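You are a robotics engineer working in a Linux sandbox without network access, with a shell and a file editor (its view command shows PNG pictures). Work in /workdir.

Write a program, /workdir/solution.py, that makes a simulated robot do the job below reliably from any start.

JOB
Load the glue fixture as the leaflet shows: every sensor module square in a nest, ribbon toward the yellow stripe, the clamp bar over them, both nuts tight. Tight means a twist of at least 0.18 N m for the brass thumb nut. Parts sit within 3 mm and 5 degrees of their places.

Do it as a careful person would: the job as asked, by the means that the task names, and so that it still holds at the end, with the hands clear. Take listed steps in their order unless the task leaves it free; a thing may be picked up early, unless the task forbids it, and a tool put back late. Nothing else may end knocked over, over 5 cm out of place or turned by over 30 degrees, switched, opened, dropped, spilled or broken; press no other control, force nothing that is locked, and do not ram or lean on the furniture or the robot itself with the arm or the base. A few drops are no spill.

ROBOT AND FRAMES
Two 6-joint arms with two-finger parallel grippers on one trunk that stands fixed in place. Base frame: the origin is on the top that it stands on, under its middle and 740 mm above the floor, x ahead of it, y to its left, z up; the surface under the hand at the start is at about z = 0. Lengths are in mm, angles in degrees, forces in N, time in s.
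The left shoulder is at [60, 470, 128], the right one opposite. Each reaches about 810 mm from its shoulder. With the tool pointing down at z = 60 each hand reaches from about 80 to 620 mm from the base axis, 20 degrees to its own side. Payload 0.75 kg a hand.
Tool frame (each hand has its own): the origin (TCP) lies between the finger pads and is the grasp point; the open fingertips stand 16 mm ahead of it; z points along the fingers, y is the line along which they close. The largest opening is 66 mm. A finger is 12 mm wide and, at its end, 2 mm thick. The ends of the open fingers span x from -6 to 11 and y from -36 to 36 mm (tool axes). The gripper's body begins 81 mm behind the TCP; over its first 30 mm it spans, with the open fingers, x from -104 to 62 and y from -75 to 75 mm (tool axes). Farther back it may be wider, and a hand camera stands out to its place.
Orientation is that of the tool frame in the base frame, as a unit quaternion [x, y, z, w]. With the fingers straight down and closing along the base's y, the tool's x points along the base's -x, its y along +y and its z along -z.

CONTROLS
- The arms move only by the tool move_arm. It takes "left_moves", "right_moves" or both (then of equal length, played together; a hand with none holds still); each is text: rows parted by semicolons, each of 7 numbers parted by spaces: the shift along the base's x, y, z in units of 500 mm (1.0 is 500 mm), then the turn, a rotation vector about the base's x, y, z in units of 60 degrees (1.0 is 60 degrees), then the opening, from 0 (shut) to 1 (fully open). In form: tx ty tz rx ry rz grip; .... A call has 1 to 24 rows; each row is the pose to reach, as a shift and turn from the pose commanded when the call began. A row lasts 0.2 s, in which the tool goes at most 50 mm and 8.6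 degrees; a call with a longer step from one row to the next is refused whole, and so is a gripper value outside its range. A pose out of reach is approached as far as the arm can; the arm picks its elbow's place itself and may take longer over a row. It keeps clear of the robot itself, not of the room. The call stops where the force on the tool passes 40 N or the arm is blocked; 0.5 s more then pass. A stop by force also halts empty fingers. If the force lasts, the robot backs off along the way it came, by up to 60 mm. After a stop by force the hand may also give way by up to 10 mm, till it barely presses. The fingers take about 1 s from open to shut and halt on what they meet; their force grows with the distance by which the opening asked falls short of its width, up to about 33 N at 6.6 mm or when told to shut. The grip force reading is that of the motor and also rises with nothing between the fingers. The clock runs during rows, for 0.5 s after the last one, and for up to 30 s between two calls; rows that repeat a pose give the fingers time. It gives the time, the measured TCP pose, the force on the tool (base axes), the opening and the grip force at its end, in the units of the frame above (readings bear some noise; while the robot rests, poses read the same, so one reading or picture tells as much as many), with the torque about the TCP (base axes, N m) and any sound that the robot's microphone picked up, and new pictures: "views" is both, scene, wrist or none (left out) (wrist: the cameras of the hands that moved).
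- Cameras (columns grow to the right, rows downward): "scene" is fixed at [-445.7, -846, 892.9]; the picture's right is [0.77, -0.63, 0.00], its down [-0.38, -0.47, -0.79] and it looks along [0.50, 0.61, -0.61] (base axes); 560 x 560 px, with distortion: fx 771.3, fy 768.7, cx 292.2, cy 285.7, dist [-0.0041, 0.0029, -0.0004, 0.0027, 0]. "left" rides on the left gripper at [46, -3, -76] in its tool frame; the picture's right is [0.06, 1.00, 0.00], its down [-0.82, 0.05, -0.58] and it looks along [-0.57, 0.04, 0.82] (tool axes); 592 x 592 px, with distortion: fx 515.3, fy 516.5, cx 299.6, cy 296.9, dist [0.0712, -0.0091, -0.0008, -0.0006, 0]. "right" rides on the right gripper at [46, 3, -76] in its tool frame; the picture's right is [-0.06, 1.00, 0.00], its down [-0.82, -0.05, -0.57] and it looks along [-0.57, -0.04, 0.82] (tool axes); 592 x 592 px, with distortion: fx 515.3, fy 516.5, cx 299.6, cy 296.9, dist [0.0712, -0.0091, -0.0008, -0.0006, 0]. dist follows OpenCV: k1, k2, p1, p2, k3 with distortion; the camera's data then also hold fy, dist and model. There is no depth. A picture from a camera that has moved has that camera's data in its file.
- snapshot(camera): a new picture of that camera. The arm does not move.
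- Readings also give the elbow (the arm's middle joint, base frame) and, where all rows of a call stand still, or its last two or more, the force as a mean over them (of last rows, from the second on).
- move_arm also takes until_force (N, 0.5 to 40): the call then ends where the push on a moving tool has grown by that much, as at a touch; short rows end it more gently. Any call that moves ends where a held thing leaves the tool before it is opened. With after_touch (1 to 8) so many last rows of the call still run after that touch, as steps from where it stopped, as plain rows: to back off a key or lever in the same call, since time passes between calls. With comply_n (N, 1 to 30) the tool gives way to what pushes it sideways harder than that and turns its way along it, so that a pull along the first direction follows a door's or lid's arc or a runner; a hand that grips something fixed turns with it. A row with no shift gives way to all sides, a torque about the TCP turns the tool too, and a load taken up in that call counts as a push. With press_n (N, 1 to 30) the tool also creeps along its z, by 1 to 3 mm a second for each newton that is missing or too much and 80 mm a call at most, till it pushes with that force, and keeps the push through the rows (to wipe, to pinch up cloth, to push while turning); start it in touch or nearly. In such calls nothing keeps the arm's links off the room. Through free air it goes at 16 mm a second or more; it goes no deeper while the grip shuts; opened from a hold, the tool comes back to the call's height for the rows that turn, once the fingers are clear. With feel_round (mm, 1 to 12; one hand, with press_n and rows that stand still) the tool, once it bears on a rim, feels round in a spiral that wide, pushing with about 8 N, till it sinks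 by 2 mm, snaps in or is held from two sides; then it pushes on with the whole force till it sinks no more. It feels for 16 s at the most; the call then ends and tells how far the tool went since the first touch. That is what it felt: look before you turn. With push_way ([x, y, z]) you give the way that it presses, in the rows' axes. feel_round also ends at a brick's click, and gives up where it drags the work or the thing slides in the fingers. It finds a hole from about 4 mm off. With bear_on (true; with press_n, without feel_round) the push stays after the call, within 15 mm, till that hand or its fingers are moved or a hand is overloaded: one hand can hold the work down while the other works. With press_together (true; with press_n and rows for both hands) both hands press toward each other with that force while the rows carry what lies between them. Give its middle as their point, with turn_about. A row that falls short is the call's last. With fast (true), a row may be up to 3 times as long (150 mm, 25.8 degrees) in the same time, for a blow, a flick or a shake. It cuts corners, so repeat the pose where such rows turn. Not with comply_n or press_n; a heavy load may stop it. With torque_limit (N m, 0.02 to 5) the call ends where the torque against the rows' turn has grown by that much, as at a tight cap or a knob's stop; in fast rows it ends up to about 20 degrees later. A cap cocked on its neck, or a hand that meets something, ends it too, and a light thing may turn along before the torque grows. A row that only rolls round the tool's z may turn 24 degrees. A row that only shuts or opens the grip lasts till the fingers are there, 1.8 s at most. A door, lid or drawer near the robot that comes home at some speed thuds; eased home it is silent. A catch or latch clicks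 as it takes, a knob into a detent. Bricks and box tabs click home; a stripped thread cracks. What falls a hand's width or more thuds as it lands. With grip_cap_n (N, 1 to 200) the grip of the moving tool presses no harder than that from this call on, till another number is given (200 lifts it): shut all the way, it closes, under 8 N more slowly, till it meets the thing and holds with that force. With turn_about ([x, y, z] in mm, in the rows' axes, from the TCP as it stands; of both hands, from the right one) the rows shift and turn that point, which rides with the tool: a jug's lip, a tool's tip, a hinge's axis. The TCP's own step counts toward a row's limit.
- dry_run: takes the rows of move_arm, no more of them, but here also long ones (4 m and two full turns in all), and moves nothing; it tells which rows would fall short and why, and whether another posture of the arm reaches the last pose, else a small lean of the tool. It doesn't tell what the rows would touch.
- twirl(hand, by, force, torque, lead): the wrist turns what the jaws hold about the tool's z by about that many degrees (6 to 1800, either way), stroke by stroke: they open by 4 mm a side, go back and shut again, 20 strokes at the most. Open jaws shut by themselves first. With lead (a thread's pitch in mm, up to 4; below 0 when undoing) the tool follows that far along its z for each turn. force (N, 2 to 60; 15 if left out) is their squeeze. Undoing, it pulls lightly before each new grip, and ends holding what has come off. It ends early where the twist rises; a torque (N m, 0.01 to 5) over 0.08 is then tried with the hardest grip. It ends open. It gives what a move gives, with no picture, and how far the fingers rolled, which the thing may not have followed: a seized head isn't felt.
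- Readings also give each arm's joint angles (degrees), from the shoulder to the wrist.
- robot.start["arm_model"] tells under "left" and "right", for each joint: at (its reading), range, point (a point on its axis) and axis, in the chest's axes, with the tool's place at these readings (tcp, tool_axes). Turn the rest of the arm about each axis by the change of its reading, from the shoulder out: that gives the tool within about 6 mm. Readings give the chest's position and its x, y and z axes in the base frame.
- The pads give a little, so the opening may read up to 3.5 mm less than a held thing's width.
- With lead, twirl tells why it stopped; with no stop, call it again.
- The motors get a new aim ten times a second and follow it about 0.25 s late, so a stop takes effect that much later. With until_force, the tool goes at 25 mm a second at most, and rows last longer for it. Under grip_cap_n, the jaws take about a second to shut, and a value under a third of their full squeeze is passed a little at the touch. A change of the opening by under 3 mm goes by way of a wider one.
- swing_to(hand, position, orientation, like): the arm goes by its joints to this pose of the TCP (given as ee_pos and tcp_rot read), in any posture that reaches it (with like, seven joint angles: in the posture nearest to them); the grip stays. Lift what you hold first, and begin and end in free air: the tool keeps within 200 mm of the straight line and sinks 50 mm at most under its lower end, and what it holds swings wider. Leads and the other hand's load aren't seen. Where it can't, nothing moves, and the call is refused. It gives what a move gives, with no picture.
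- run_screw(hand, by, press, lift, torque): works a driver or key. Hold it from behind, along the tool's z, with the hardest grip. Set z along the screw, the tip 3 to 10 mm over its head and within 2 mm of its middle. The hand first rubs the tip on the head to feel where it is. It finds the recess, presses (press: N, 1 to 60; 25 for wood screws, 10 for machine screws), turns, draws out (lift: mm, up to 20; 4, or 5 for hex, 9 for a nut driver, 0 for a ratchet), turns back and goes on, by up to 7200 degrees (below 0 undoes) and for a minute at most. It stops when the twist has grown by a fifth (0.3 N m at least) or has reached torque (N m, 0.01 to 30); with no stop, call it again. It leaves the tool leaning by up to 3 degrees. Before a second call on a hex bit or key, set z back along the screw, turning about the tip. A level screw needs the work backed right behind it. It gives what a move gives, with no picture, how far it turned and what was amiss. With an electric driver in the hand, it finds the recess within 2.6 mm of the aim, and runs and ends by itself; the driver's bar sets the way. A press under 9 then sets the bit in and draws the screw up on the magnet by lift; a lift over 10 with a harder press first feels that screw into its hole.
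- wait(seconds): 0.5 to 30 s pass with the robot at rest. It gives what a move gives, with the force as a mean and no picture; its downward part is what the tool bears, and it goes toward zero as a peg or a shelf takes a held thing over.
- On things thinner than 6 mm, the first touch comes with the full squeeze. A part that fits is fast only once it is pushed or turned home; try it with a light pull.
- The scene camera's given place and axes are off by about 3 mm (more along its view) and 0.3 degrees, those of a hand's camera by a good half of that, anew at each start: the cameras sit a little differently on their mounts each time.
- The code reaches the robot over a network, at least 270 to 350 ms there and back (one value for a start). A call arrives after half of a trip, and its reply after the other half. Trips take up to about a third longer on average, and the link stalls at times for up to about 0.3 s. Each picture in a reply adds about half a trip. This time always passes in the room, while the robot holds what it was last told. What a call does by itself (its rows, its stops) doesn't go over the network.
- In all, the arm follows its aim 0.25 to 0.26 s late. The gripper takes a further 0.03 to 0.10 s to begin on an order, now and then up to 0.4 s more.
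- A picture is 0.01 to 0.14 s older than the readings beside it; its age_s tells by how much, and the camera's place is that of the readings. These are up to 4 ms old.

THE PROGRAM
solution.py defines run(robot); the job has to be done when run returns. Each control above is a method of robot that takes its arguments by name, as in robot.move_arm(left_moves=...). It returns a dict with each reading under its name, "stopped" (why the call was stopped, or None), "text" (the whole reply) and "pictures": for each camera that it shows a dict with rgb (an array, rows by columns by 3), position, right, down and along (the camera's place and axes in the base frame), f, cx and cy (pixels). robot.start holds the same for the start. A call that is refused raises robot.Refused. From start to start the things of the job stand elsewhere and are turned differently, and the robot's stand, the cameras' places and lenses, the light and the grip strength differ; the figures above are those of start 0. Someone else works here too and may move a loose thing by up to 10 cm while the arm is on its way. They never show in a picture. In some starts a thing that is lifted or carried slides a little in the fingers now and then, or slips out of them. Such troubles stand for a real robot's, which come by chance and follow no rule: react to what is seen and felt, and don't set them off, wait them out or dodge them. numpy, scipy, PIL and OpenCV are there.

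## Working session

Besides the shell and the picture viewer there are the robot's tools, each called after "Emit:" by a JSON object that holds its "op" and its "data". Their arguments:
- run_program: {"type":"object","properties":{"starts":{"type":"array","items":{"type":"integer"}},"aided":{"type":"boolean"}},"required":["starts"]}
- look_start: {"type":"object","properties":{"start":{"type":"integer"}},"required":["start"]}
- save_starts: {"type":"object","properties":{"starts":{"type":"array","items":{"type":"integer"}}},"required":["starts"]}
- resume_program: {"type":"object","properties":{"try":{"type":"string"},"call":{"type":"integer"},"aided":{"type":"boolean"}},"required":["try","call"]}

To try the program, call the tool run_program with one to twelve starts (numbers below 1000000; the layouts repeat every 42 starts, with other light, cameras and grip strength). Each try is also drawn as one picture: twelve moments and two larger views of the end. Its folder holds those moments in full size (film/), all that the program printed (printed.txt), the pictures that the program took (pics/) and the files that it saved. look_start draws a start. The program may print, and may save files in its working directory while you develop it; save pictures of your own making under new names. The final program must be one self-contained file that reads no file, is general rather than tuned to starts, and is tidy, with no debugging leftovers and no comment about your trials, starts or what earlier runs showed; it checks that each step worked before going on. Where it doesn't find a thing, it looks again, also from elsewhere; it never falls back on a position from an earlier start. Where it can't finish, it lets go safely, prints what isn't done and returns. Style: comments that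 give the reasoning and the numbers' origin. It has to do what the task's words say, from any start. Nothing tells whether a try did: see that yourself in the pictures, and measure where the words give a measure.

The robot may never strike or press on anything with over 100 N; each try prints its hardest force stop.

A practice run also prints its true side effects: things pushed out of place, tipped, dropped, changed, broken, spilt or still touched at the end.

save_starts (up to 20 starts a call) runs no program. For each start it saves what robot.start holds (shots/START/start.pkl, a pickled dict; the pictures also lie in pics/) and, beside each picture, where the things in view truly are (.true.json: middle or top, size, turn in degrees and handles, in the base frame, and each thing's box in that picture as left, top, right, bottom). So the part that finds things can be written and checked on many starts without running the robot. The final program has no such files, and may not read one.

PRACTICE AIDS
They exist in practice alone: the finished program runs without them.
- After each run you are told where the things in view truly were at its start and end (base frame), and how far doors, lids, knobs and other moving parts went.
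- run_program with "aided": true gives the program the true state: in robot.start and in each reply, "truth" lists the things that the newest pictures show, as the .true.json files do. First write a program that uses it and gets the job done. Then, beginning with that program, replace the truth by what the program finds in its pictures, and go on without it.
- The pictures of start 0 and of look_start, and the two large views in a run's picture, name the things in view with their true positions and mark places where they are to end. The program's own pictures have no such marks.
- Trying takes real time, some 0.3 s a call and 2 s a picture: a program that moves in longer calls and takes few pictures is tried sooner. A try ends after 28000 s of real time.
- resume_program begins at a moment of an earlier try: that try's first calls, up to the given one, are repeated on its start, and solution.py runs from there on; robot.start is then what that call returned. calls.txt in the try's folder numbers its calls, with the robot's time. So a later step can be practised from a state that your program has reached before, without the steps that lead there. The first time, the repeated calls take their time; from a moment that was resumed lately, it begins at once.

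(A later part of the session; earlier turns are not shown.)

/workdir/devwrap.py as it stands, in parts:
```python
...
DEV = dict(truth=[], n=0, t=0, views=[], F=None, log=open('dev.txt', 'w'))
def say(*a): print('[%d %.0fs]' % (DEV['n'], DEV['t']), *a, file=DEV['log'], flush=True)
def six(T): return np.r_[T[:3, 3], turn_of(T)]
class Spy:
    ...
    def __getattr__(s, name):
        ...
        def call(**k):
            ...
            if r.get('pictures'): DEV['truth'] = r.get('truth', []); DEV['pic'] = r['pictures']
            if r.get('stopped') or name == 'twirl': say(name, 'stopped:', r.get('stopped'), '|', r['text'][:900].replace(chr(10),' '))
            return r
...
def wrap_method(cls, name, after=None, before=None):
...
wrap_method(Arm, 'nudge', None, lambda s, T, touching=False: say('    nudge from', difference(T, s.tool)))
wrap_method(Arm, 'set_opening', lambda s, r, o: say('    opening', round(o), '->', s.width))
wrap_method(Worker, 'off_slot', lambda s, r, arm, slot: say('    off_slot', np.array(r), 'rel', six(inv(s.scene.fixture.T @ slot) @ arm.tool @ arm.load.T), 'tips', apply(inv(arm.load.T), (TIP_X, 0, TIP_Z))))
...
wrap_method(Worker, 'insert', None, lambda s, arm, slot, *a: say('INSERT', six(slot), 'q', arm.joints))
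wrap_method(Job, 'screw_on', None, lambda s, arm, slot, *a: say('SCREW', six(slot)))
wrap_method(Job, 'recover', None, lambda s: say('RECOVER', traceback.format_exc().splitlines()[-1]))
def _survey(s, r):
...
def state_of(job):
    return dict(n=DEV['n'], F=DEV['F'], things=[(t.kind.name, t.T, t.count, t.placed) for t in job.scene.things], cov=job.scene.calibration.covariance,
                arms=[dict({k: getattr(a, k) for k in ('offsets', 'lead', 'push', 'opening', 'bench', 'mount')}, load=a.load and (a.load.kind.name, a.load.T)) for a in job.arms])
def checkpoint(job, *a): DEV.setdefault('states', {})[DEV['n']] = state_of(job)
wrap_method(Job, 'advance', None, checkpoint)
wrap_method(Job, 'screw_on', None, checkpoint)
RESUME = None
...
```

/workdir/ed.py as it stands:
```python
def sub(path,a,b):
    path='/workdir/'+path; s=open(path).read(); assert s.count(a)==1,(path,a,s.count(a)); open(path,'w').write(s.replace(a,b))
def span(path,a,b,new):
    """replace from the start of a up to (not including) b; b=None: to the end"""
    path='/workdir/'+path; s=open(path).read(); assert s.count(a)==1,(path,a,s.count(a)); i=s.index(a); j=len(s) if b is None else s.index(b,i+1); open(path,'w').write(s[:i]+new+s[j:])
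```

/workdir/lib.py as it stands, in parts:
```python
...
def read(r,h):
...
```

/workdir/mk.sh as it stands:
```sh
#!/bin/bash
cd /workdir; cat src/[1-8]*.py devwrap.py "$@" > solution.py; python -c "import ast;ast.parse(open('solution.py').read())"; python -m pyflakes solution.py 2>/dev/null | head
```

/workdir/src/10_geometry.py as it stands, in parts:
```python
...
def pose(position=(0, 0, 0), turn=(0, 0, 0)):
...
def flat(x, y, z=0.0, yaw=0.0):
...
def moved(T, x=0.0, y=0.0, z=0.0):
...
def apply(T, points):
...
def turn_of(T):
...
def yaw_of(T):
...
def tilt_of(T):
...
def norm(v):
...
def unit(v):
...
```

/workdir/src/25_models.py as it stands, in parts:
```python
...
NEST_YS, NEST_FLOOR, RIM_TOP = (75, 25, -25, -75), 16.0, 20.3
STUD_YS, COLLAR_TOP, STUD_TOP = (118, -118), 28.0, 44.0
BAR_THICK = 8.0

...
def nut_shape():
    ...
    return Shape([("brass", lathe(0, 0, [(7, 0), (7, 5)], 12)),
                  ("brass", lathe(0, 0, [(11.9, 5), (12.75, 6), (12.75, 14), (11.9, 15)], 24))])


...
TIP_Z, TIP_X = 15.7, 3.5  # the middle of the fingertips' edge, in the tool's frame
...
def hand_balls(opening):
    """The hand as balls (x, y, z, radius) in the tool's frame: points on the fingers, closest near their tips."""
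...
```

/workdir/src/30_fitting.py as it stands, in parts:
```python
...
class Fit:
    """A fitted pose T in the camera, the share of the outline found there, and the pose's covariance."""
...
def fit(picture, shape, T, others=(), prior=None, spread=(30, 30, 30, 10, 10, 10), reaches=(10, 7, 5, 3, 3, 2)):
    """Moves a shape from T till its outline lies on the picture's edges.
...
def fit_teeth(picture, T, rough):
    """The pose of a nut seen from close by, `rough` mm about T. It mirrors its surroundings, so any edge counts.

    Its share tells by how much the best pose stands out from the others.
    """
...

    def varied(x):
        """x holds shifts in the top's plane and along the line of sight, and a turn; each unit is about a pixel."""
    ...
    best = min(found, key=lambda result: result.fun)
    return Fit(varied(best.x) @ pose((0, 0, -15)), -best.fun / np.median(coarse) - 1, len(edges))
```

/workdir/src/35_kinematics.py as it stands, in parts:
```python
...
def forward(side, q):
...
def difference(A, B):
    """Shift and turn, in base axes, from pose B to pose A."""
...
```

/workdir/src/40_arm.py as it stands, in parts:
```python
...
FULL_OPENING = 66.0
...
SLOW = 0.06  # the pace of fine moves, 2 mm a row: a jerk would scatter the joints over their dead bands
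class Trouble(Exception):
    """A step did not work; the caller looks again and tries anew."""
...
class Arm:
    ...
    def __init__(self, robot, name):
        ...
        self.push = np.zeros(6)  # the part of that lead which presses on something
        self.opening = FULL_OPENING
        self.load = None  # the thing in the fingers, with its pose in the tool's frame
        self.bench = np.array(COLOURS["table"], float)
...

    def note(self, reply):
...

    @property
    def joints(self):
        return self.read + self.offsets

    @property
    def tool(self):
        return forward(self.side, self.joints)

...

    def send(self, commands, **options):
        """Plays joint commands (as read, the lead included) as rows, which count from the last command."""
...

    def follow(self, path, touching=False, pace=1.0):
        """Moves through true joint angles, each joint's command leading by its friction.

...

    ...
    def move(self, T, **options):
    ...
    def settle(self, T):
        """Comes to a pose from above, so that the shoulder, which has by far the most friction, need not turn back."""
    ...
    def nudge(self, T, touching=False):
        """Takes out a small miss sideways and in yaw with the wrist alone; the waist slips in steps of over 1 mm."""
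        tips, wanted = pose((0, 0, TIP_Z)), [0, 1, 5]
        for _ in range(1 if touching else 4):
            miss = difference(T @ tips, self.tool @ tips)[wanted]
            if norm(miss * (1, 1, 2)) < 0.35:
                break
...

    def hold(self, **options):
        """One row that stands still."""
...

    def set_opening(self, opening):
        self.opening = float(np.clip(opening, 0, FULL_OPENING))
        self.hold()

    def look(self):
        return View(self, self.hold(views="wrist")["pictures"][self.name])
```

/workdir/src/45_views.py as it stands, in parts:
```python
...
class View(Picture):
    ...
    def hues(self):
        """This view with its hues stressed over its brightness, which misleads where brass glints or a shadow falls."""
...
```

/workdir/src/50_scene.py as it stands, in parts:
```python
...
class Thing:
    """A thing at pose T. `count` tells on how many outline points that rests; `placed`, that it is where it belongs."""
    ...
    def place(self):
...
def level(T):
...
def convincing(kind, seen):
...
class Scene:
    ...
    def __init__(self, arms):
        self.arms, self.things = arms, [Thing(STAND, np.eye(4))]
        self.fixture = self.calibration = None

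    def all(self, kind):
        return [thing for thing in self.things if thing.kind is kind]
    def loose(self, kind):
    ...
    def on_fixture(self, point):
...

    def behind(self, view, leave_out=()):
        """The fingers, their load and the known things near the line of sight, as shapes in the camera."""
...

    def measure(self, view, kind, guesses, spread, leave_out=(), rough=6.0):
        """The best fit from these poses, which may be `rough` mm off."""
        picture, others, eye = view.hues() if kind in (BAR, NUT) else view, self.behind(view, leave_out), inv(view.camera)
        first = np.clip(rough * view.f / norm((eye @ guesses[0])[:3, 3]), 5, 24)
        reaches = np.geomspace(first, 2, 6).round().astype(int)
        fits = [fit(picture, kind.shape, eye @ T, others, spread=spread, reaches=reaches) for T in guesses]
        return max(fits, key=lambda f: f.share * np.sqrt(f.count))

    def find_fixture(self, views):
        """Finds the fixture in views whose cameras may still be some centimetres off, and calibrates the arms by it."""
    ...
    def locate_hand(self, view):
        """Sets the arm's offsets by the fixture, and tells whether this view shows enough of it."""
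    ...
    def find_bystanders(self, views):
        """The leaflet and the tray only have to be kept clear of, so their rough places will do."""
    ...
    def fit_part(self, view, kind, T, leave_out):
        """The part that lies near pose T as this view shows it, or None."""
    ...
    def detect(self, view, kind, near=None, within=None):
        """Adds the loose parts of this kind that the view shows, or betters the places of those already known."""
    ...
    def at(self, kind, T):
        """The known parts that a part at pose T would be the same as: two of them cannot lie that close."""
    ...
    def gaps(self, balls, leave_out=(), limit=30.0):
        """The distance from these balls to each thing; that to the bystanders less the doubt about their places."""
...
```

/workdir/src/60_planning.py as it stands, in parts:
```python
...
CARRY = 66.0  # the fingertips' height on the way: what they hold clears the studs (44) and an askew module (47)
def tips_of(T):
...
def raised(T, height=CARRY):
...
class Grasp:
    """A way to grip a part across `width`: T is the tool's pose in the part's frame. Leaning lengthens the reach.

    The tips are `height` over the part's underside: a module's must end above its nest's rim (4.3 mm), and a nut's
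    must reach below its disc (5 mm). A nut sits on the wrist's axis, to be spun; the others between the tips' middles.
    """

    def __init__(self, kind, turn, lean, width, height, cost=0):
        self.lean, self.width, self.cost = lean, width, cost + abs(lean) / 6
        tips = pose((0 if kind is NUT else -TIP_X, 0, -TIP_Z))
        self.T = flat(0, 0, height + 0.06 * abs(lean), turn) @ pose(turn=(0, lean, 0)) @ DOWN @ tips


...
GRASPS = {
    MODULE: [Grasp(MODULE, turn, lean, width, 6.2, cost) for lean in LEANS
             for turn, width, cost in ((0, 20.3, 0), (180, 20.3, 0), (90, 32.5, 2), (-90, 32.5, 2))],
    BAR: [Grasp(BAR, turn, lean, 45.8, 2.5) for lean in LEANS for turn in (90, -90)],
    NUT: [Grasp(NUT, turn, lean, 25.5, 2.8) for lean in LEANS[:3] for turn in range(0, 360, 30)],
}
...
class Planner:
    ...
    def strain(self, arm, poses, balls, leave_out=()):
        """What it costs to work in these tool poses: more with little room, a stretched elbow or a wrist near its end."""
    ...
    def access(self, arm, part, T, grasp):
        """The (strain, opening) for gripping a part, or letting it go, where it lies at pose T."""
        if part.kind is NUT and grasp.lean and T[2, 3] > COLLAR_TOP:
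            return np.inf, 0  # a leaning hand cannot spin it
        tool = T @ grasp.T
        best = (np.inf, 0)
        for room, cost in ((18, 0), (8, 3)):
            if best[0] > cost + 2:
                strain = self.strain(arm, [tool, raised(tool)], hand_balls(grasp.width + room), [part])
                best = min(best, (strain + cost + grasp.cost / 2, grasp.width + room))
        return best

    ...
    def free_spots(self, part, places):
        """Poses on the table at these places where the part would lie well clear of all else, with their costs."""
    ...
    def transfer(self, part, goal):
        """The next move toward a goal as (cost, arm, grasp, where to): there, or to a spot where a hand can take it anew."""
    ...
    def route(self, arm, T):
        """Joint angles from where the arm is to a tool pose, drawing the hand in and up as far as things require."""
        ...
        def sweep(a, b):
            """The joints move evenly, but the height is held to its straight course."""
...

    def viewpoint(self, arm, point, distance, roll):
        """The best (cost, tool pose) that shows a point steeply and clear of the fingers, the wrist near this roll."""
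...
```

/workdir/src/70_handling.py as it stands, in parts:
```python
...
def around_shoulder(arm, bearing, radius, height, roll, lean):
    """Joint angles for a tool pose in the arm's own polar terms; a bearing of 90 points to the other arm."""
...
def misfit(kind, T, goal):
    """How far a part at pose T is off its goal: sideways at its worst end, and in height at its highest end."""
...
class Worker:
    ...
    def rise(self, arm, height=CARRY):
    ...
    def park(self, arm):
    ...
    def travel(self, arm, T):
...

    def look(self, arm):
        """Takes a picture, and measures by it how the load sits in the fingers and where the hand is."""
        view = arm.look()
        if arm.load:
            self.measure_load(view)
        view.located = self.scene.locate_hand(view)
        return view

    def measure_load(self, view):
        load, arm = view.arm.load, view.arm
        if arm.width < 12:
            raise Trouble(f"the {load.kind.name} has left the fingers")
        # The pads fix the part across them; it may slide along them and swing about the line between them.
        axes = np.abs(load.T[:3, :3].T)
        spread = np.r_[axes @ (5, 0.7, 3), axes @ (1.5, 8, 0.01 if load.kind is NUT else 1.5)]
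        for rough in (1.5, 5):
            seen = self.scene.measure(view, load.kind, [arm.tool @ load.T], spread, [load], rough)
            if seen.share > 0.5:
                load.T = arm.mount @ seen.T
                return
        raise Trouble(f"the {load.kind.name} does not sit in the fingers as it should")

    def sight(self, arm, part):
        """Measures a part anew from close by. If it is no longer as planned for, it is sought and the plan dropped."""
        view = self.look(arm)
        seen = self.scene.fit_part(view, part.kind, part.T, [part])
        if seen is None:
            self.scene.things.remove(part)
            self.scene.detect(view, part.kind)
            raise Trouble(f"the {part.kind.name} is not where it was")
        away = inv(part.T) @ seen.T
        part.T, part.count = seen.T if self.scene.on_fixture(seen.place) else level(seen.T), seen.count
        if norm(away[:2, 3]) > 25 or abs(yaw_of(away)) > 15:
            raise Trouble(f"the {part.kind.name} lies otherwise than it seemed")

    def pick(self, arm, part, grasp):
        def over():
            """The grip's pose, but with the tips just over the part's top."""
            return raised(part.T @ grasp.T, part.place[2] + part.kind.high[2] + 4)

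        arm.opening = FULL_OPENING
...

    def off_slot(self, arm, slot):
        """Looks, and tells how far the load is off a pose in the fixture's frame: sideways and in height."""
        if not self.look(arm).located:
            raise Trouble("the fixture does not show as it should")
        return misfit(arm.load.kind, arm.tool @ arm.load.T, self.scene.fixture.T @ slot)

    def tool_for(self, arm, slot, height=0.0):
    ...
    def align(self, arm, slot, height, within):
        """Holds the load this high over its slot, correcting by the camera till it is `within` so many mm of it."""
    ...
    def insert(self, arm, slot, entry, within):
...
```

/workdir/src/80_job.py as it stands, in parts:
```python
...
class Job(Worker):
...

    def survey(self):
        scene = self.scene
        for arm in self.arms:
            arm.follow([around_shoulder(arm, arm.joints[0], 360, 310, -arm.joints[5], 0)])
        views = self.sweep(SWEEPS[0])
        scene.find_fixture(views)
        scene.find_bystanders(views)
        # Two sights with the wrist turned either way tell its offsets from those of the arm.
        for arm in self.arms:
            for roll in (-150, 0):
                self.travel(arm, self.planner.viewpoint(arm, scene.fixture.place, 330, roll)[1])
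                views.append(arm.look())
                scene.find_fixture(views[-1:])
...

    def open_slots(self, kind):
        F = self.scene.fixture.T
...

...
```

```bash
cd /workdir && python - <<'E'
from ed import *
sub('src/30_fitting.py','''    return Fit(varied(best.x) @ pose((0, 0, -15)), -best.fun / np.median(coarse) - 1, len(edges))''',
'''    U = varied(best.x) @ pose((0, 0, -15))
    return Fit(U @ flat(0, 0, 0, -yaw_of(inv(T) @ U)), -0.55 * (best.fun / np.median(coarse) + 1), len(edges))''')
sub('src/30_fitting.py','''    Its share tells by how much the best pose stands out from the others.''','''    The share tells how far the best pose stands out from the others: about 1 for a nut, under 0.7 for none.''')
sub('src/25_models.py','''[(11.9, 5), (12.75, 6), (12.75, 14), (11.9, 15)]''','''[(12, 5), (12.75, 5.7), (12.75, 14.3), (12, 15)]''')
# arm
sub('src/40_arm.py','''        self.opening = FULL_OPENING
        self.load''','''        self.facing = DOWN  # the commanded orientation: the sum of all turns since the start, when it is straight down
        self.opening = FULL_OPENING
        self.load''')
span('src/40_arm.py','''    def send(self''','''    def follow(self''','''    def play(self, moves, **options):
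        """Sends rows of shifts and turns, which count from the last command. After a stop the robot starts afresh."""
        rows = np.c_[np.array(moves) / np.repeat((500, 60), 3), np.full(len(moves), self.opening / FULL_OPENING)]
        text = ";".join(" ".join(f"{v:.5f}" for v in row) for row in rows)
        reply = self.note(self.robot.move_arm(**{self.name + "_moves": text}, **options))
        self.facing = pose(turn=moves[-1][3:]) @ self.facing
        stopped = reply["stopped"] or "out of reach" in reply["text"] and "out of reach"
        if stopped:
            self.facing, (self.lead, self.push) = forward(self.side, self.read), np.zeros((2, 6))
            if "torque_limit" not in options or "torque" not in stopped:
                raise Trouble(f"the {self.name} arm was stopped ({stopped})")
        return reply

    def send(self, commands, **options):
        """Plays joint commands (as read, the lead included)."""
        origin = forward(self.side, self.read + self.lead)
        reply = self.play([difference(forward(self.side, q), origin) for q in commands], **options)
        self.lead = commands[-1] - self.read
        return reply

    def roll(self, angle, step=20, **options):
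        """Turns the last joint alone, clockwise as seen from behind, and tells whether a twist stopped it.

        The axis is the commanded one: about the sagging tool's own axis the other joints would have to move too.
        """
        turns = np.linspace(0, angle, int(abs(angle) / step) + 2)[1:]
        before = self.read
        reply = self.play([np.r_[0, 0, 0, turn * self.facing[:3, 2]] for turn in turns], **options)
        if not reply["stopped"]:
            self.lead[:5] += (before - self.read)[:5]
        return bool(reply["stopped"])

    def relax(self):
        """Takes the command back to the joints. Nothing moves, but the arm neither presses nor creeps any more."""
        self.send([self.read + share * self.lead for share in (0.67, 0.33, 0)])
        self.lead, self.push = np.zeros((2, 6))

''')
sub('src/40_arm.py','''        tips, wanted = pose((0, 0, TIP_Z)), [0, 1, 5]
''','''        tips, wanted = pose((0, 0, TIP_Z)), [0, 1, 5]
        if not touching:
            self.relax()
''')
sub('src/40_arm.py','''    def set_opening(self, opening):
        self.opening = float(np.clip(opening, 0, FULL_OPENING))
        self.hold()''','''    def set_opening(self, opening, force=200):
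        self.opening = float(np.clip(opening, 0, FULL_OPENING))
        self.hold(grip_cap_n=force)''')
sub('src/40_arm.py','''    @property
    def aim(self):''','''    @property
    def twist(self):
        """The last joint's angle, counted clockwise."""
        return -self.side * self.read[5]

    @property
    def aim(self):''')
# scene
sub('src/50_scene.py','''        picture, others, eye = view.hues() if kind in (BAR, NUT) else view, self.behind(view, leave_out), inv(view.camera)
        first = np.clip(rough * view.f / norm((eye @ guesses[0])[:3, 3]), 5, 24)
        reaches = np.geomspace(first, 2, 6).round().astype(int)
        fits = [fit(picture, kind.shape, eye @ T, others, spread=spread, reaches=reaches) for T in guesses]
''','''        guesses = [inv(view.camera) @ T for T in guesses]
        distance = norm(guesses[0][:3, 3])
        if kind is NUT and distance < 140:
            fits = [fit_teeth(view, T, rough + 1.5) for T in guesses]
        else:
            picture, others = view.hues() if kind in (BAR, NUT) else view, self.behind(view, leave_out)
            reaches = np.geomspace(np.clip(rough * view.f / distance, 5, 24), 2, 6).round().astype(int)
            fits = [fit(picture, kind.shape, T, others, spread=spread, reaches=reaches) for T in guesses]
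''')
# planning
sub('src/60_planning.py','''        if part.kind is NUT and grasp.lean and T[2, 3] > COLLAR_TOP:
            return np.inf, 0  # a leaning hand cannot spin it
        tool = T @ grasp.T
''','''        tool = T @ grasp.T
        if part.kind is NUT and self.scene.on_stud(T):
            # A leaning hand cannot spin it, and the camera has to look along the fixture to find the stud.
            if grasp.lean or tool[:2, 0] @ unit((T - self.scene.fixture.T)[:2, 3]) < 0.7:
                return np.inf, 0
''')
sub('src/60_planning.py','''    def viewpoint(self''','''    def stroke(self, arm):
        """The least and the greatest twist of the wrist through which the gripper's body can spin where it is."""
        balls = hand_balls(FULL_OPENING)
        blocked = [twist for twist in range(-180, 181, 10)
                   if abs(twist) > 170 or self.gaps(arm, np.r_[arm.joints[:5], -arm.side * twist], balls[balls[:, 3] > 0]).min() < 3]
        return max(t for t in blocked if t < arm.twist) + 20, min(t for t in blocked if t > arm.twist) - 20

    def viewpoint(self''')
sub('src/50_scene.py','''    def behind(self''','''    def on_stud(self, T):
        """Whether a nut at pose T has its bore over a stud."""
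        x, y, z = apply(inv(self.fixture.T), T[:3, 3])
        return min(np.hypot(x, y - stud) for stud in STUD_YS) < 3 and COLLAR_TOP < z < STUD_TOP

    def behind(self''')
sub('src/50_scene.py','''        self.fixture = self.calibration = None
''','''        self.fixture = self.calibration = None
        self.lost = []  # where parts that have gone missing were last known to be
''')
sub('src/60_planning.py','''    tips = pose((0 if kind is NUT else -TIP_X, 0, -TIP_Z))''','''    tips = pose((-0.7 if kind is NUT else -TIP_X, 0, -TIP_Z))''')
sub('src/60_planning.py','''A nut sits on the wrist's axis, to be spun;''','''A nut sits near the wrist's axis, to be spun;''')
# handling
span('src/70_handling.py','''    def look(self''','''    def off_slot(self''','''    def look(self, arm):
        """Takes a picture, and measures by it how the load sits in the fingers and where the hand is."""
        view = arm.look()
        if arm.load and arm.width < 12:
            raise Trouble(f"the {arm.load.kind.name} has left the fingers")
        view.load_seen = arm.load is not None and self.measure_load(view)
        view.located = self.scene.locate_hand(view)
        return view

    def measure_load(self, view):
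        load, arm = view.arm.load, view.arm
        # The pads fix the part across them; it may slide along them and swing about the line between them.
        axes = np.abs(load.T[:3, :3].T)
        spread = np.r_[axes @ (5, 0.7, 3), axes @ (1.5, 8, 1.5)]
        for rough, swings in ((1.5, [0]), (5, [0, 10, -10])):
            guesses = [arm.tool @ pose((0, 0, 12), (0, swing, 0)) @ pose((0, 0, -12)) @ load.T for swing in swings]
            seen = self.scene.measure(view, load.kind, guesses, spread, [load], rough)
            if seen.share > (0.8 if load.kind is NUT else 0.5):
                load.T = arm.mount @ seen.T
                return True
        return False

    def sight(self, arm, part):
        """Measures a part anew from close by. If it is no longer as planned for, it is sought and the plan dropped."""
        view = self.look(arm)
        seen = self.scene.fit_part(view, part.kind, part.T, [part])
        if seen is None:
            self.scene.things.remove(part)
            self.scene.lost.append(part.place)
            self.scene.detect(view, part.kind)
            raise Trouble(f"the {part.kind.name} is not where it was")
        away = inv(part.T) @ seen.T
        part.T, part.count = seen.T if self.scene.on_fixture(seen.place) else level(seen.T), seen.count
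        if norm(away[:2, 3]) > 25 or abs(yaw_of(away)) > 15:
            raise Trouble(f"the {part.kind.name} lies otherwise than it seemed")

    def approach(self, arm, part, grasp):
        """Brings the open fingers down on either side of a part, measuring it twice on the way."""
        def over():
            """The grip's pose, but with the tips just over the part's top."""
            return raised(part.T @ grasp.T, part.place[2] + part.kind.high[2] + 4)

        arm.opening = FULL_OPENING
        self.travel(arm, raised(part.T @ grasp.T, CARRY + part.place[2]))
        self.sight(arm, part)
        strain, arm.opening = self.planner.access(arm, part, part.T, grasp)
        if not np.isfinite(strain):
            arm.opening = FULL_OPENING
            raise Trouble(f"there is no room to grip the {part.kind.name} that way")
        arm.move(moved(over(), z=5), pace=0.6)
        self.sight(arm, part)
        arm.move(over(), pace=2 * SLOW)
        arm.settle(part.T @ grasp.T)

    def grip(self, arm, kind, width, force=200):
        arm.set_opening(0, force)
        # The pads give, so the opening reads up to 3.5 mm less than the width.
        if not width - 4 < arm.width < width + 1.5:
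            raise Trouble(f"the fingers did not shut on the {kind.name} as they should")

    def take(self, arm, part, grasp):
        self.grip(arm, part.kind, grasp.width)
        self.scene.things.remove(part)
        held = inv(arm.tool) @ part.T
        held[1, 3] = 0  # the fingers have centred it
        arm.load = Thing(part.kind, held)

    def pick(self, arm, part, grasp):
        self.approach(arm, part, grasp)
        self.take(arm, part, grasp)
        arm.move(moved(arm.tool, z=12), pace=0.3)
        if not self.look(arm).load_seen:
            raise Trouble(f"the {part.kind.name} does not sit in the fingers as it should")

    def release(self, arm):
        """Opens by a few mm a side, the push taken away first. Returns the part as it is believed to lie."""
        part = Thing(arm.load.kind, arm.tool @ arm.load.T)
        arm.relax()
        arm.load = None
        arm.set_opening(arm.width + 12)
        self.scene.things.append(part)
        return part

    def let_go(self, arm):
        part = self.release(arm)
        arm.move(raised(arm.tool, part.place[2] + part.kind.high[2] + 6), pace=0.4)
        return part

    def set_down(self, arm, T):
        """Puts the load on the table at pose T."""
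        self.travel(arm, raised(T @ inv(arm.load.T)))
        self.look(arm)
        arm.move(moved(T @ inv(arm.load.T), z=14), pace=0.6)
        self.look(arm)
        tool = T @ inv(arm.load.T)
        arm.move(moved(tool, z=5), pace=SLOW)
        for depth in range(0, 15, 3):  # the table has it when the hand stops following
            arm.move(moved(tool, z=-depth), touching=True, pace=SLOW)
            if arm.tool[2, 3] - tool[2, 3] + depth > 2.5:
                break
        part = self.let_go(arm)
        part.T = level(part.T)
        self.sight(arm, part)

    def put_aside(self, arm):
        """Sets the load down on the nearest free spot that this grip reaches with ease."""
        here, balls = arm.tool[:2, 3], hand_balls(arm.width + 12)
        places = sorted(((x, y) for x in range(90, 500, 40) for y in range(-400, 401, 40)), key=lambda p: norm(p - here))
        best = (np.inf, None)
        for cost, T in self.planner.free_spots(arm.load, places[:90]):
            cost += norm(T[:2, 3] - here) / 40
            if cost < best[0]:
                tool = T @ inv(arm.load.T)
                best = min(best, (cost + self.planner.strain(arm, [tool, raised(tool)], balls), T), key=lambda b: b[0])
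        if best[1] is None:
            raise Trouble(f"there is no free spot for the {arm.load.kind.name}")
        self.set_down(arm, best[1])

''')
sub('src/70_handling.py','''        if not self.look(arm).located:
            raise Trouble("the fixture does not show as it should")
''','''        view = self.look(arm)
        if not view.load_seen or not view.located:
            raise Trouble(f"the {'fixture' if view.load_seen else arm.load.kind.name} does not show as it should")
''')
open('src/70_handling.py','a').write('''
    def takes_thread(self, arm):
        """Turns the nut in the fingers with a light push and tries it with a light pull, which lifts a loose one."""
        arm.move(moved(arm.aim, z=-4), touching=True, pace=SLOW)
        turn = self.planner.stroke(arm)[1] - arm.twist
        arm.roll(turn, 10, torque_limit=0.15)
        arm.relax()
        height = arm.tool[2, 3]
        arm.move(moved(arm.tool, z=7), touching=True, pace=SLOW)
        return arm.tool[2, 3] < height + 3

    def start_nut(self, arm, slot):
        """Sets the nut on its stud, whose tip enters 2 mm before the thread begins, and turns it till it holds."""
        entry = STUD_TOP - slot[2, 3]
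        for _ in range(4):
            self.travel(arm, raised(self.tool_for(arm, slot, entry + 22)))
            self.off_slot(arm, slot)
            above = self.align(arm, slot, entry + 2.5, 0.5)
            arm.move(moved(arm.aim, z=entry - 2 - above), touching=True, pace=SLOW)
            if self.takes_thread(arm):
                return self.release(arm)
        raise Trouble("the thumb nut does not take the thread")

    def run_down(self, arm, slot):
        """Runs a started nut down its 6 turns in strokes of the wrist, and tightens it.

        The robot's own twirl lets so soft an arm sink and wander, so the hand is centred anew for each stroke. A light
        grip slips before the quick strokes could overtighten; the last twist is slow, and well over the 0.18 N m asked.
        """
        (low, high), seated = self.planner.stroke(arm), False
        stud = (self.scene.fixture.T @ slot)[:3, 3]
        for _ in range(int(7 * 360 / (high - low)) + 6):
            arm.roll(low - arm.twist)
            # With the tips 5 mm over the bar, the pads span the nut's disc all the way down.
            miss = stud + (0, 0, 5) - apply(arm.tool, (0, 0, TIP_Z))
            if abs(miss[2]) > 2:
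                arm.move(moved(arm.tool, z=miss[2]), pace=SLOW)
            if abs(miss[2]) > 2 or norm(miss[:2]) > 1:
                arm.nudge(moved(arm.tool, *(stud - apply(arm.tool, (0, 0, TIP_Z)))[:2]))
            self.grip(arm, NUT, NUT_WIDTH, 200 if seated else 12)
            stopped = arm.roll(55, 2.5, torque_limit=0.3) if seated else arm.roll(high - low, torque_limit=0.1)
            arm.relax()
            arm.set_opening(NUT_WIDTH + 12)
            if seated and stopped:
                return
            seated = stopped
        raise Trouble("the thumb nut does not come tight")
''')
sub('src/60_planning.py','Grasp(NUT, turn, lean, 25.5, 2.8)','Grasp(NUT, turn, lean, NUT_WIDTH, 2.8)')
sub('src/25_models.py','BAR_THICK = 8.0','BAR_THICK, NUT_WIDTH = 8.0, 25.5')
# job
span('src/80_job.py','''    def survey(self''','''        # Two sights''','''    def survey(self):
        scene, views = self.scene, []
        for arm in self.arms:
            arm.follow([around_shoulder(arm, arm.joints[0], 360, 310, -arm.joints[5], 0)])
        for places in SWEEPS:
            if scene.fixture is None:
                views += self.sweep(places)
                scene.find_fixture(views)
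        if scene.fixture is None:
            raise Trouble("the fixture is nowhere to be seen")
        scene.find_bystanders(views)
''')
s=open('src/80_job.py').read()
s=s[:s.index('    def open_slots')]+'''    def look_at(self, point, distance):
        """A view of a point from above by the hand that gets there most easily, or None."""
        options = [(*self.planner.viewpoint(arm, point, distance, 0), arm) for arm in self.arms]
        cost, T, arm = min(options, key=lambda option: option[0])
        if np.isfinite(cost):
            arm.opening = FULL_OPENING
            self.travel(arm, T)
            return self.look(arm)

    def search(self, kind):
        """Looks for missing parts: from above where they were last known to be, and then over the whole bench."""
        scene = self.scene
        while scene.lost:
            point = scene.lost.pop() * (1, 1, 0)
            view = len(scene.all(kind)) < len(SLOTS[kind]) and self.look_at(point, 330)
            if view:
                scene.detect(view, kind)
        for places in SWEEPS:
            if not scene.loose(kind):
                for arm in self.arms:
                    self.park(arm)
                for view in self.sweep(places):
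                    scene.detect(view, kind)
        if not scene.loose(kind):
            raise Trouble(f"a {kind.name} is nowhere to be seen")

    def open_slots(self, kind):
        F = self.scene.fixture.T
        return [slot for slot in SLOTS[kind] if not any(thing.placed for thing in self.scene.at(kind, F @ slot))]

    def choose(self, kind):
        """The next part and its slot. Parts keep their order from left to right, which makes the shortest ways."""
        slots, F = self.open_slots(kind), self.scene.fixture.T
        parts = sorted(self.scene.loose(kind), key=lambda part: -part.count)[:len(slots)]
        for part in parts:
            if kind is NUT and self.scene.on_stud(part.T):
                return part, min(slots, key=lambda slot: norm((F @ slot)[:3, 3] - part.place))
        parts.sort(key=lambda part: -part.place[1])
        slots.sort(key=lambda slot: -(F @ slot)[1, 3])
        # A part that lies askew on the fixture is in the way of the others.
        return max(zip(parts, slots), key=lambda pair: (self.scene.on_fixture(pair[0].place), -abs(pair[0].place[1])))

    def advance(self, kind):
        """Brings one part to its slot, or to a spot on the way there."""
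        part, slot = self.choose(kind)
        goal = self.scene.fixture.T @ slot
        cost, arm, grasp, target = self.planner.transfer(part, goal)
        if not np.isfinite(cost):
            raise Trouble(f"no hand can bring the {kind.name}")
        if kind is NUT and self.scene.on_stud(part.T):
            self.approach(arm, part, grasp)
            self.take(arm, part, grasp)
            if not self.takes_thread(arm):
                raise Trouble("the thumb nut lay loose on its stud")
            return self.tighten(arm, self.release(arm), slot, grasp)
        self.pick(arm, part, grasp)
        if kind is NUT:  # it is round, so the hand may arrive turned any way
            alike = [other for other in GRASPS[NUT] if other.lean == grasp.lean]
            turn = min(alike, key=lambda other: self.planner.access(arm, part, target, other)).T @ inv(grasp.T)
        else:
            turn = np.eye(4)
        if target is not goal:
            self.set_down(arm, target @ turn)
        elif kind is NUT:
            self.tighten(arm, self.start_nut(arm, slot @ turn), slot @ turn, grasp)
        else:
            self.insert(arm, slot, *{MODULE: (RIM_TOP - NEST_FLOOR, 1.0), BAR: (STUD_TOP - COLLAR_TOP, 0.6)}[kind])
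            self.verify(self.let_go(arm), slot, self.look(arm))

    def tighten(self, arm, nut, slot, grasp):
        self.run_down(arm, slot)
        arm.follow(self.planner.route(arm, raised(arm.tool, STUD_TOP + 16)), pace=0.5)
        self.travel(arm, raised(self.scene.fixture.T @ slot @ grasp.T, STUD_TOP + 16))
        self.verify(nut, slot, self.look(arm))

    def verify(self, part, slot, view):
        goal = self.scene.fixture.T @ slot
        seen = self.scene.measure(view, part.kind, [goal], (5, 5, 5, 8, 8, 8), [part], 2)
        sideways, above = misfit(part.kind, view.camera @ seen.T, goal)
        part.T = view.camera @ seen.T
        part.placed = view.located and convincing(part.kind, seen) and sideways < 2.5 and above < 2
        if not part.placed:
            raise Trouble(f"the {part.kind.name} is not seated")

    def recover(self):
        """Gets both hands empty and up after a step has failed."""
        for arm in self.arms:
            if arm.load:
                arm.hold()  # fingers that have lost their load take a moment to shut
            if arm.load and arm.width < 12:
                self.scene.lost.append(tips_of(arm.tool))
                arm.load = None
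            if arm.load:
                self.put_aside(arm)
            elif arm.opening == 0:
                arm.set_opening(arm.width + 12)
            self.rise(arm)

    def complete(self, kind):
        """Fills the slots of one kind. Setting down on the way and every mishap cost a round each."""
        for _ in range(3 * len(SLOTS[kind]) + 8):
            try:
                self.recover()
                if not self.open_slots(kind):
                    return
                self.search(kind)
                self.advance(kind)
            except Trouble as trouble:
                print("Trying anew:", trouble)
        raise Trouble(f"a {kind.name} is not in its place")
'''
open('src/80_job.py','w').write(s)
# dev
sub('devwrap.py',"""            if r.get('stopped') or name == 'twirl': say(name, 'stopped:', r.get('stopped'), '|', r['text'][:900].replace(chr(10),' '))""",
"""            DEV['r'] = r
            if r.get('stopped'): say(name, 'stopped:', r.get('stopped'))""")
sub('devwrap.py',"""wrap_method(Job, 'screw_on', None, lambda s, arm, slot, *a: say('SCREW', six(slot)))
wrap_method(Job, 'recover', None, lambda s: say('RECOVER', traceback.format_exc().splitlines()[-1]))""",
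"""wrap_method(Worker, 'start_nut', None, lambda s, arm, slot, *a: say('SCREW', six(slot)))
wrap_method(Worker, 'takes_thread', lambda s, r, arm: say('  THREAD', r, tipsF(arm)))
wrap_method(Job, 'search', None, lambda s, kind: (s.scene.lost or not s.scene.loose(kind)) and say('SEARCH', s.scene.lost))
wrap_method(Worker, 'put_aside', None, lambda s, arm: say('PUT ASIDE'))
def tipsF(arm): return apply(inv(DEV['job'].scene.fixture.T) @ arm.tool, (0, 0, TIP_Z))
def _roll(s, r, angle, step=20, **k):
    m = np.array(DEV['r'][s.name + '_moment'])
    say('    roll %d' % angle, k.get('torque_limit', ''), r, 'twist %.1f' % s.twist, 'M %.2f' % (m @ s.tool[:3, 2]), 'tips', tipsF(s), 'tilt %.1f' % tilt_of(s.tool @ DOWN), 'w', s.width, 'lag', turn_of(inv(forward(s.side, s.read)) @ s.facing), 'F', DEV['r'][s.name + '_wrist_force'])
wrap_method(Arm, 'roll', _roll)
_print = print
def print(*a, **k):
    if 'file' not in k: say('TROUBLE', *a)
    _print(*a, **k)""")
sub('devwrap.py',"wrap_method(Job, 'screw_on', None, checkpoint)","wrap_method(Worker, 'start_nut', None, checkpoint)")
sub('devwrap.py',"('offsets', 'lead',","('facing', 'offsets', 'lead',")
sub('devwrap.py',"lambda s, r, o: say(","lambda s, r, o, *f: say(")
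E
./mk.sh; grep -n "def span" -A8 ed.py; python t11.py 0 5 13 2>&1 | tail -30
```

```text
3:def span(path,a,b,new):
4-    """replace from the start of a up to (not including) b; b=None: to the end"""
5-    path='/workdir/'+path; s=open(path).read(); assert s.count(a)==1,(path,a,s.count(a)); i=s.index(a); j=len(s) if b is None else s.index(b,i+1); open(path,'w').write(s[:i]+new+s[j:])
0 [260.  50.]  sR:3 sL:2 sL:2 sL:2 cR/12:3 tR:2 tR:10>(120,0,0) tL:2 14s
5 [ 260. -150.]  sR:3 sR:1 sL=/12:7 sR:2 cR:1 tR:2 tR:3 4s
13 [210. 100.]  sL:3 sL:1 sL:2 sL:2 cR/12:5 tL:4 tR:2 4s
```

```bash
cd /workdir && python - <<'E'
from ed import *
sub('src/80_job.py','return self.tighten(arm, self.release(arm), slot, grasp)','return self.tighten(arm, self.release(arm), slot, part.T @ grasp.T)')
sub('src/80_job.py','self.tighten(arm, self.start_nut(arm, slot @ turn), slot @ turn, grasp)','self.tighten(arm, self.start_nut(arm, slot @ turn), slot, goal @ turn @ grasp.T)')
span('src/80_job.py','    def tighten(','    def verify','''    def tighten(self, arm, nut, slot, tool):
        self.run_down(arm, slot)
        self.travel(arm, raised(tool))
        self.verify(nut, slot, self.look(arm))

''')
E
./mk.sh
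```

```text
(no output)
```

Emit:
{"op": "run_program", "data": {"starts": [0,5,13], "aided": true}}

```text
start 0: the program ran to its end; ended at 1645 s after 748 calls; force stops 0; side effects: none; picture: runs/015_start0/film.png
truly, at the start (base frame, mm): sensor module middle [411.0, 350.0, 14.0], turned 154.0 degrees; sensor module middle [387.0, 274.0, 14.0], turned 154.0 degrees; sensor module middle [372.0, 141.0, 14.0], turned 147.0 degrees; sensor module middle [262.0, 24.0, 33.0], turned -81.0 degrees; clamp bar middle [139.0, -277.0, 4.0], turned -52.0 degrees; brass thumb nut middle [399.0, -199.0, 8.0], turned -47.0 degrees; brass thumb nut middle [369.0, -101.0, 8.0], turned 11.0 degrees; blue carrier tray middle [260.0, 335.0, 4.0], turned -90.0 degrees; leaflet middle [580.0, 61.0, 133.0], turned -88.0 degrees
truly, at the end (base frame, mm): sensor module middle [259.0, 125.0, 30.0], turned 0.0 degrees; sensor module middle [260.0, 76.0, 30.0], turned 0.0 degrees; sensor module middle [260.0, 25.0, 30.0], turned 0.0 degrees; sensor module middle [259.0, -26.0, 30.0], turned 0.0 degrees; clamp bar middle [260.0, 50.0, 32.0], turned -90.0 degrees; brass thumb nut middle [260.0, -68.0, 43.0], turned -11.0 degrees; brass thumb nut middle [260.0, 168.0, 43.0], turned -97.0 degrees; blue carrier tray middle [260.0, 335.0, 4.0], turned -90.0 degrees
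Trying anew: the sensor module does not go in
Trying anew: the fixture does not show as it should
Trying anew: the sensor module does not go in

start 5: the program ran to its end; ended at 1324 s after 518 calls; force stops 0; side effects: none; picture: runs/015_start5/film.png
truly, at the start (base frame, mm): sensor module middle [337.0, 260.0, 14.0], turned 176.0 degrees; sensor module middle [156.0, -149.0, 14.0], turned 160.0 degrees; sensor module middle [124.0, -22.0, 14.0], turned 104.0 degrees; sensor module middle [262.0, -176.0, 33.0], turned -81.0 degrees; clamp bar middle [385.0, -313.0, 4.0], turned 90.0 degrees; brass thumb nut middle [101.0, -301.0, 8.0], turned 160.0 degrees; brass thumb nut middle [109.0, -207.0, 8.0], turned 72.0 degrees; leaflet middle [539.0, -131.0, 133.0], turned -90.0 degrees; blue carrier tray middle [260.0, 135.0, 4.0], turned -90.0 degrees
truly, at the end (base frame, mm): sensor module middle [261.0, -74.0, 30.0], turned 0.0 degrees; sensor module middle [260.0, -174.0, 30.0], turned 0.0 degrees; sensor module middle [261.0, -125.0, 30.0], turned 0.0 degrees; sensor module middle [260.0, -225.0, 30.0], turned 0.0 degrees; clamp bar middle [259.0, -151.0, 32.0], turned -90.0 degrees; brass thumb nut middle [101.0, -301.0, 8.0], turned 160.0 degrees; brass thumb nut middle [260.0, -32.0, 43.0], turned -77.0 degrees
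Trying anew: the fixture does not show as it should
Trying anew: the fixture does not show as it should
Trying anew: the thumb nut is not where it was
Trying anew: the thumb nut is not where it was
Trying anew: the thumb nut is not where it was
Trying anew: the thumb nut is not where it was
Trying anew: the thumb nut is not where it was
Trying anew: the thumb nut is not where it was
Trying anew: the thumb nut is not where it was
Trying anew: the thumb nut is not where it was
Trying anew: the thumb nut is not where it was
Trying anew: the thumb nut is not where it was
Trying anew: the thumb nut is not where it was
Trying anew: the thumb nut is not where it was
Trying anew: the thumb nut is not where it was
Traceback (most recent call last):
  File "solution.py", line 1729, in run
    try: dev_main(Spy(robot))
         ~~~~~~~~^^^^^^^^^^^^
  File "solution.py", line 1724, in dev_main
    for kind in SLOTS: job.complete(kind)
                       ~~~~~~~~~~~~^^^^^^
  File "solution.py", line 1625, in complete
    raise Trouble(f"a {kind.name} is not in its place")
<run_path>.Trouble: a thumb nut is not in its place

start 13: the program ran to its end; ended at 1109 s after 415 calls; force stops 0; side effects: none; picture: runs/015_start13/film.png
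truly, at the start (base frame, mm): sensor module middle [59.0, 278.0, 14.0], turned 41.0 degrees; sensor module middle [349.0, 424.0, 14.0], turned 138.0 degrees; sensor module middle [320.0, 133.0, 14.0], turned 3.0 degrees; sensor module middle [212.0, 74.0, 33.0], turned -81.0 degrees; clamp bar middle [341.0, -221.0, 4.0], turned -74.0 degrees; brass thumb nut middle [59.0, -129.0, 8.0], turned 162.0 degrees; brass thumb nut middle [348.0, 7.0, 8.0], turned -55.0 degrees; leaflet middle [520.0, 113.0, 133.0], turned -93.0 degrees; blue carrier tray middle [210.0, 385.0, 4.0], turned -90.0 degrees
truly, at the end (base frame, mm): sensor module middle [210.0, 124.0, 30.0], turned 0.0 degrees; sensor module middle [210.0, 174.0, 30.0], turned 0.0 degrees; sensor module middle [209.0, 76.0, 30.0], turned 0.0 degrees; sensor module middle [210.0, 26.0, 30.0], turned 0.0 degrees; clamp bar middle [209.0, 101.0, 32.0], turned -90.0 degrees; brass thumb nut middle [59.0, -129.0, 8.0], turned 162.0 degrees; brass thumb nut middle [210.0, 218.0, 43.0], turned 6.0 degrees; blue carrier tray middle [210.0, 385.0, 4.0], turned -90.0 degrees
Trying anew: the thumb nut is not where it was
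Trying anew: the thumb nut is not where it was
Trying anew: the thumb nut is not where it was
Trying anew: the thumb nut is not where it was
Trying anew: the thumb nut is not where it was
Trying anew: the thumb nut is not where it was
Trying anew: the thumb nut is not where it was
Trying anew: the thumb nut is not where it was
Trying anew: the thumb nut is not where it was
Trying anew: the thumb nut is not where it was
Trying anew: the thumb nut is not where it was
Trying anew: the thumb nut is not where it was
Trying anew: the thumb nut is not where it was
Traceback (most recent call last):
  File "solution.py", line 1729, in run
    try: dev_main(Spy(robot))
         ~~~~~~~~^^^^^^^^^^^^
  File "solution.py", line 1724, in dev_main
    for kind in SLOTS: job.complete(kind)
                       ~~~~~~~~~~~~^^^^^^
  File "solution.py", line 1625, in complete
    raise Trouble(f"a {kind.name} is not in its place")
<run_path>.Trouble: a thumb nut is not in its place
```

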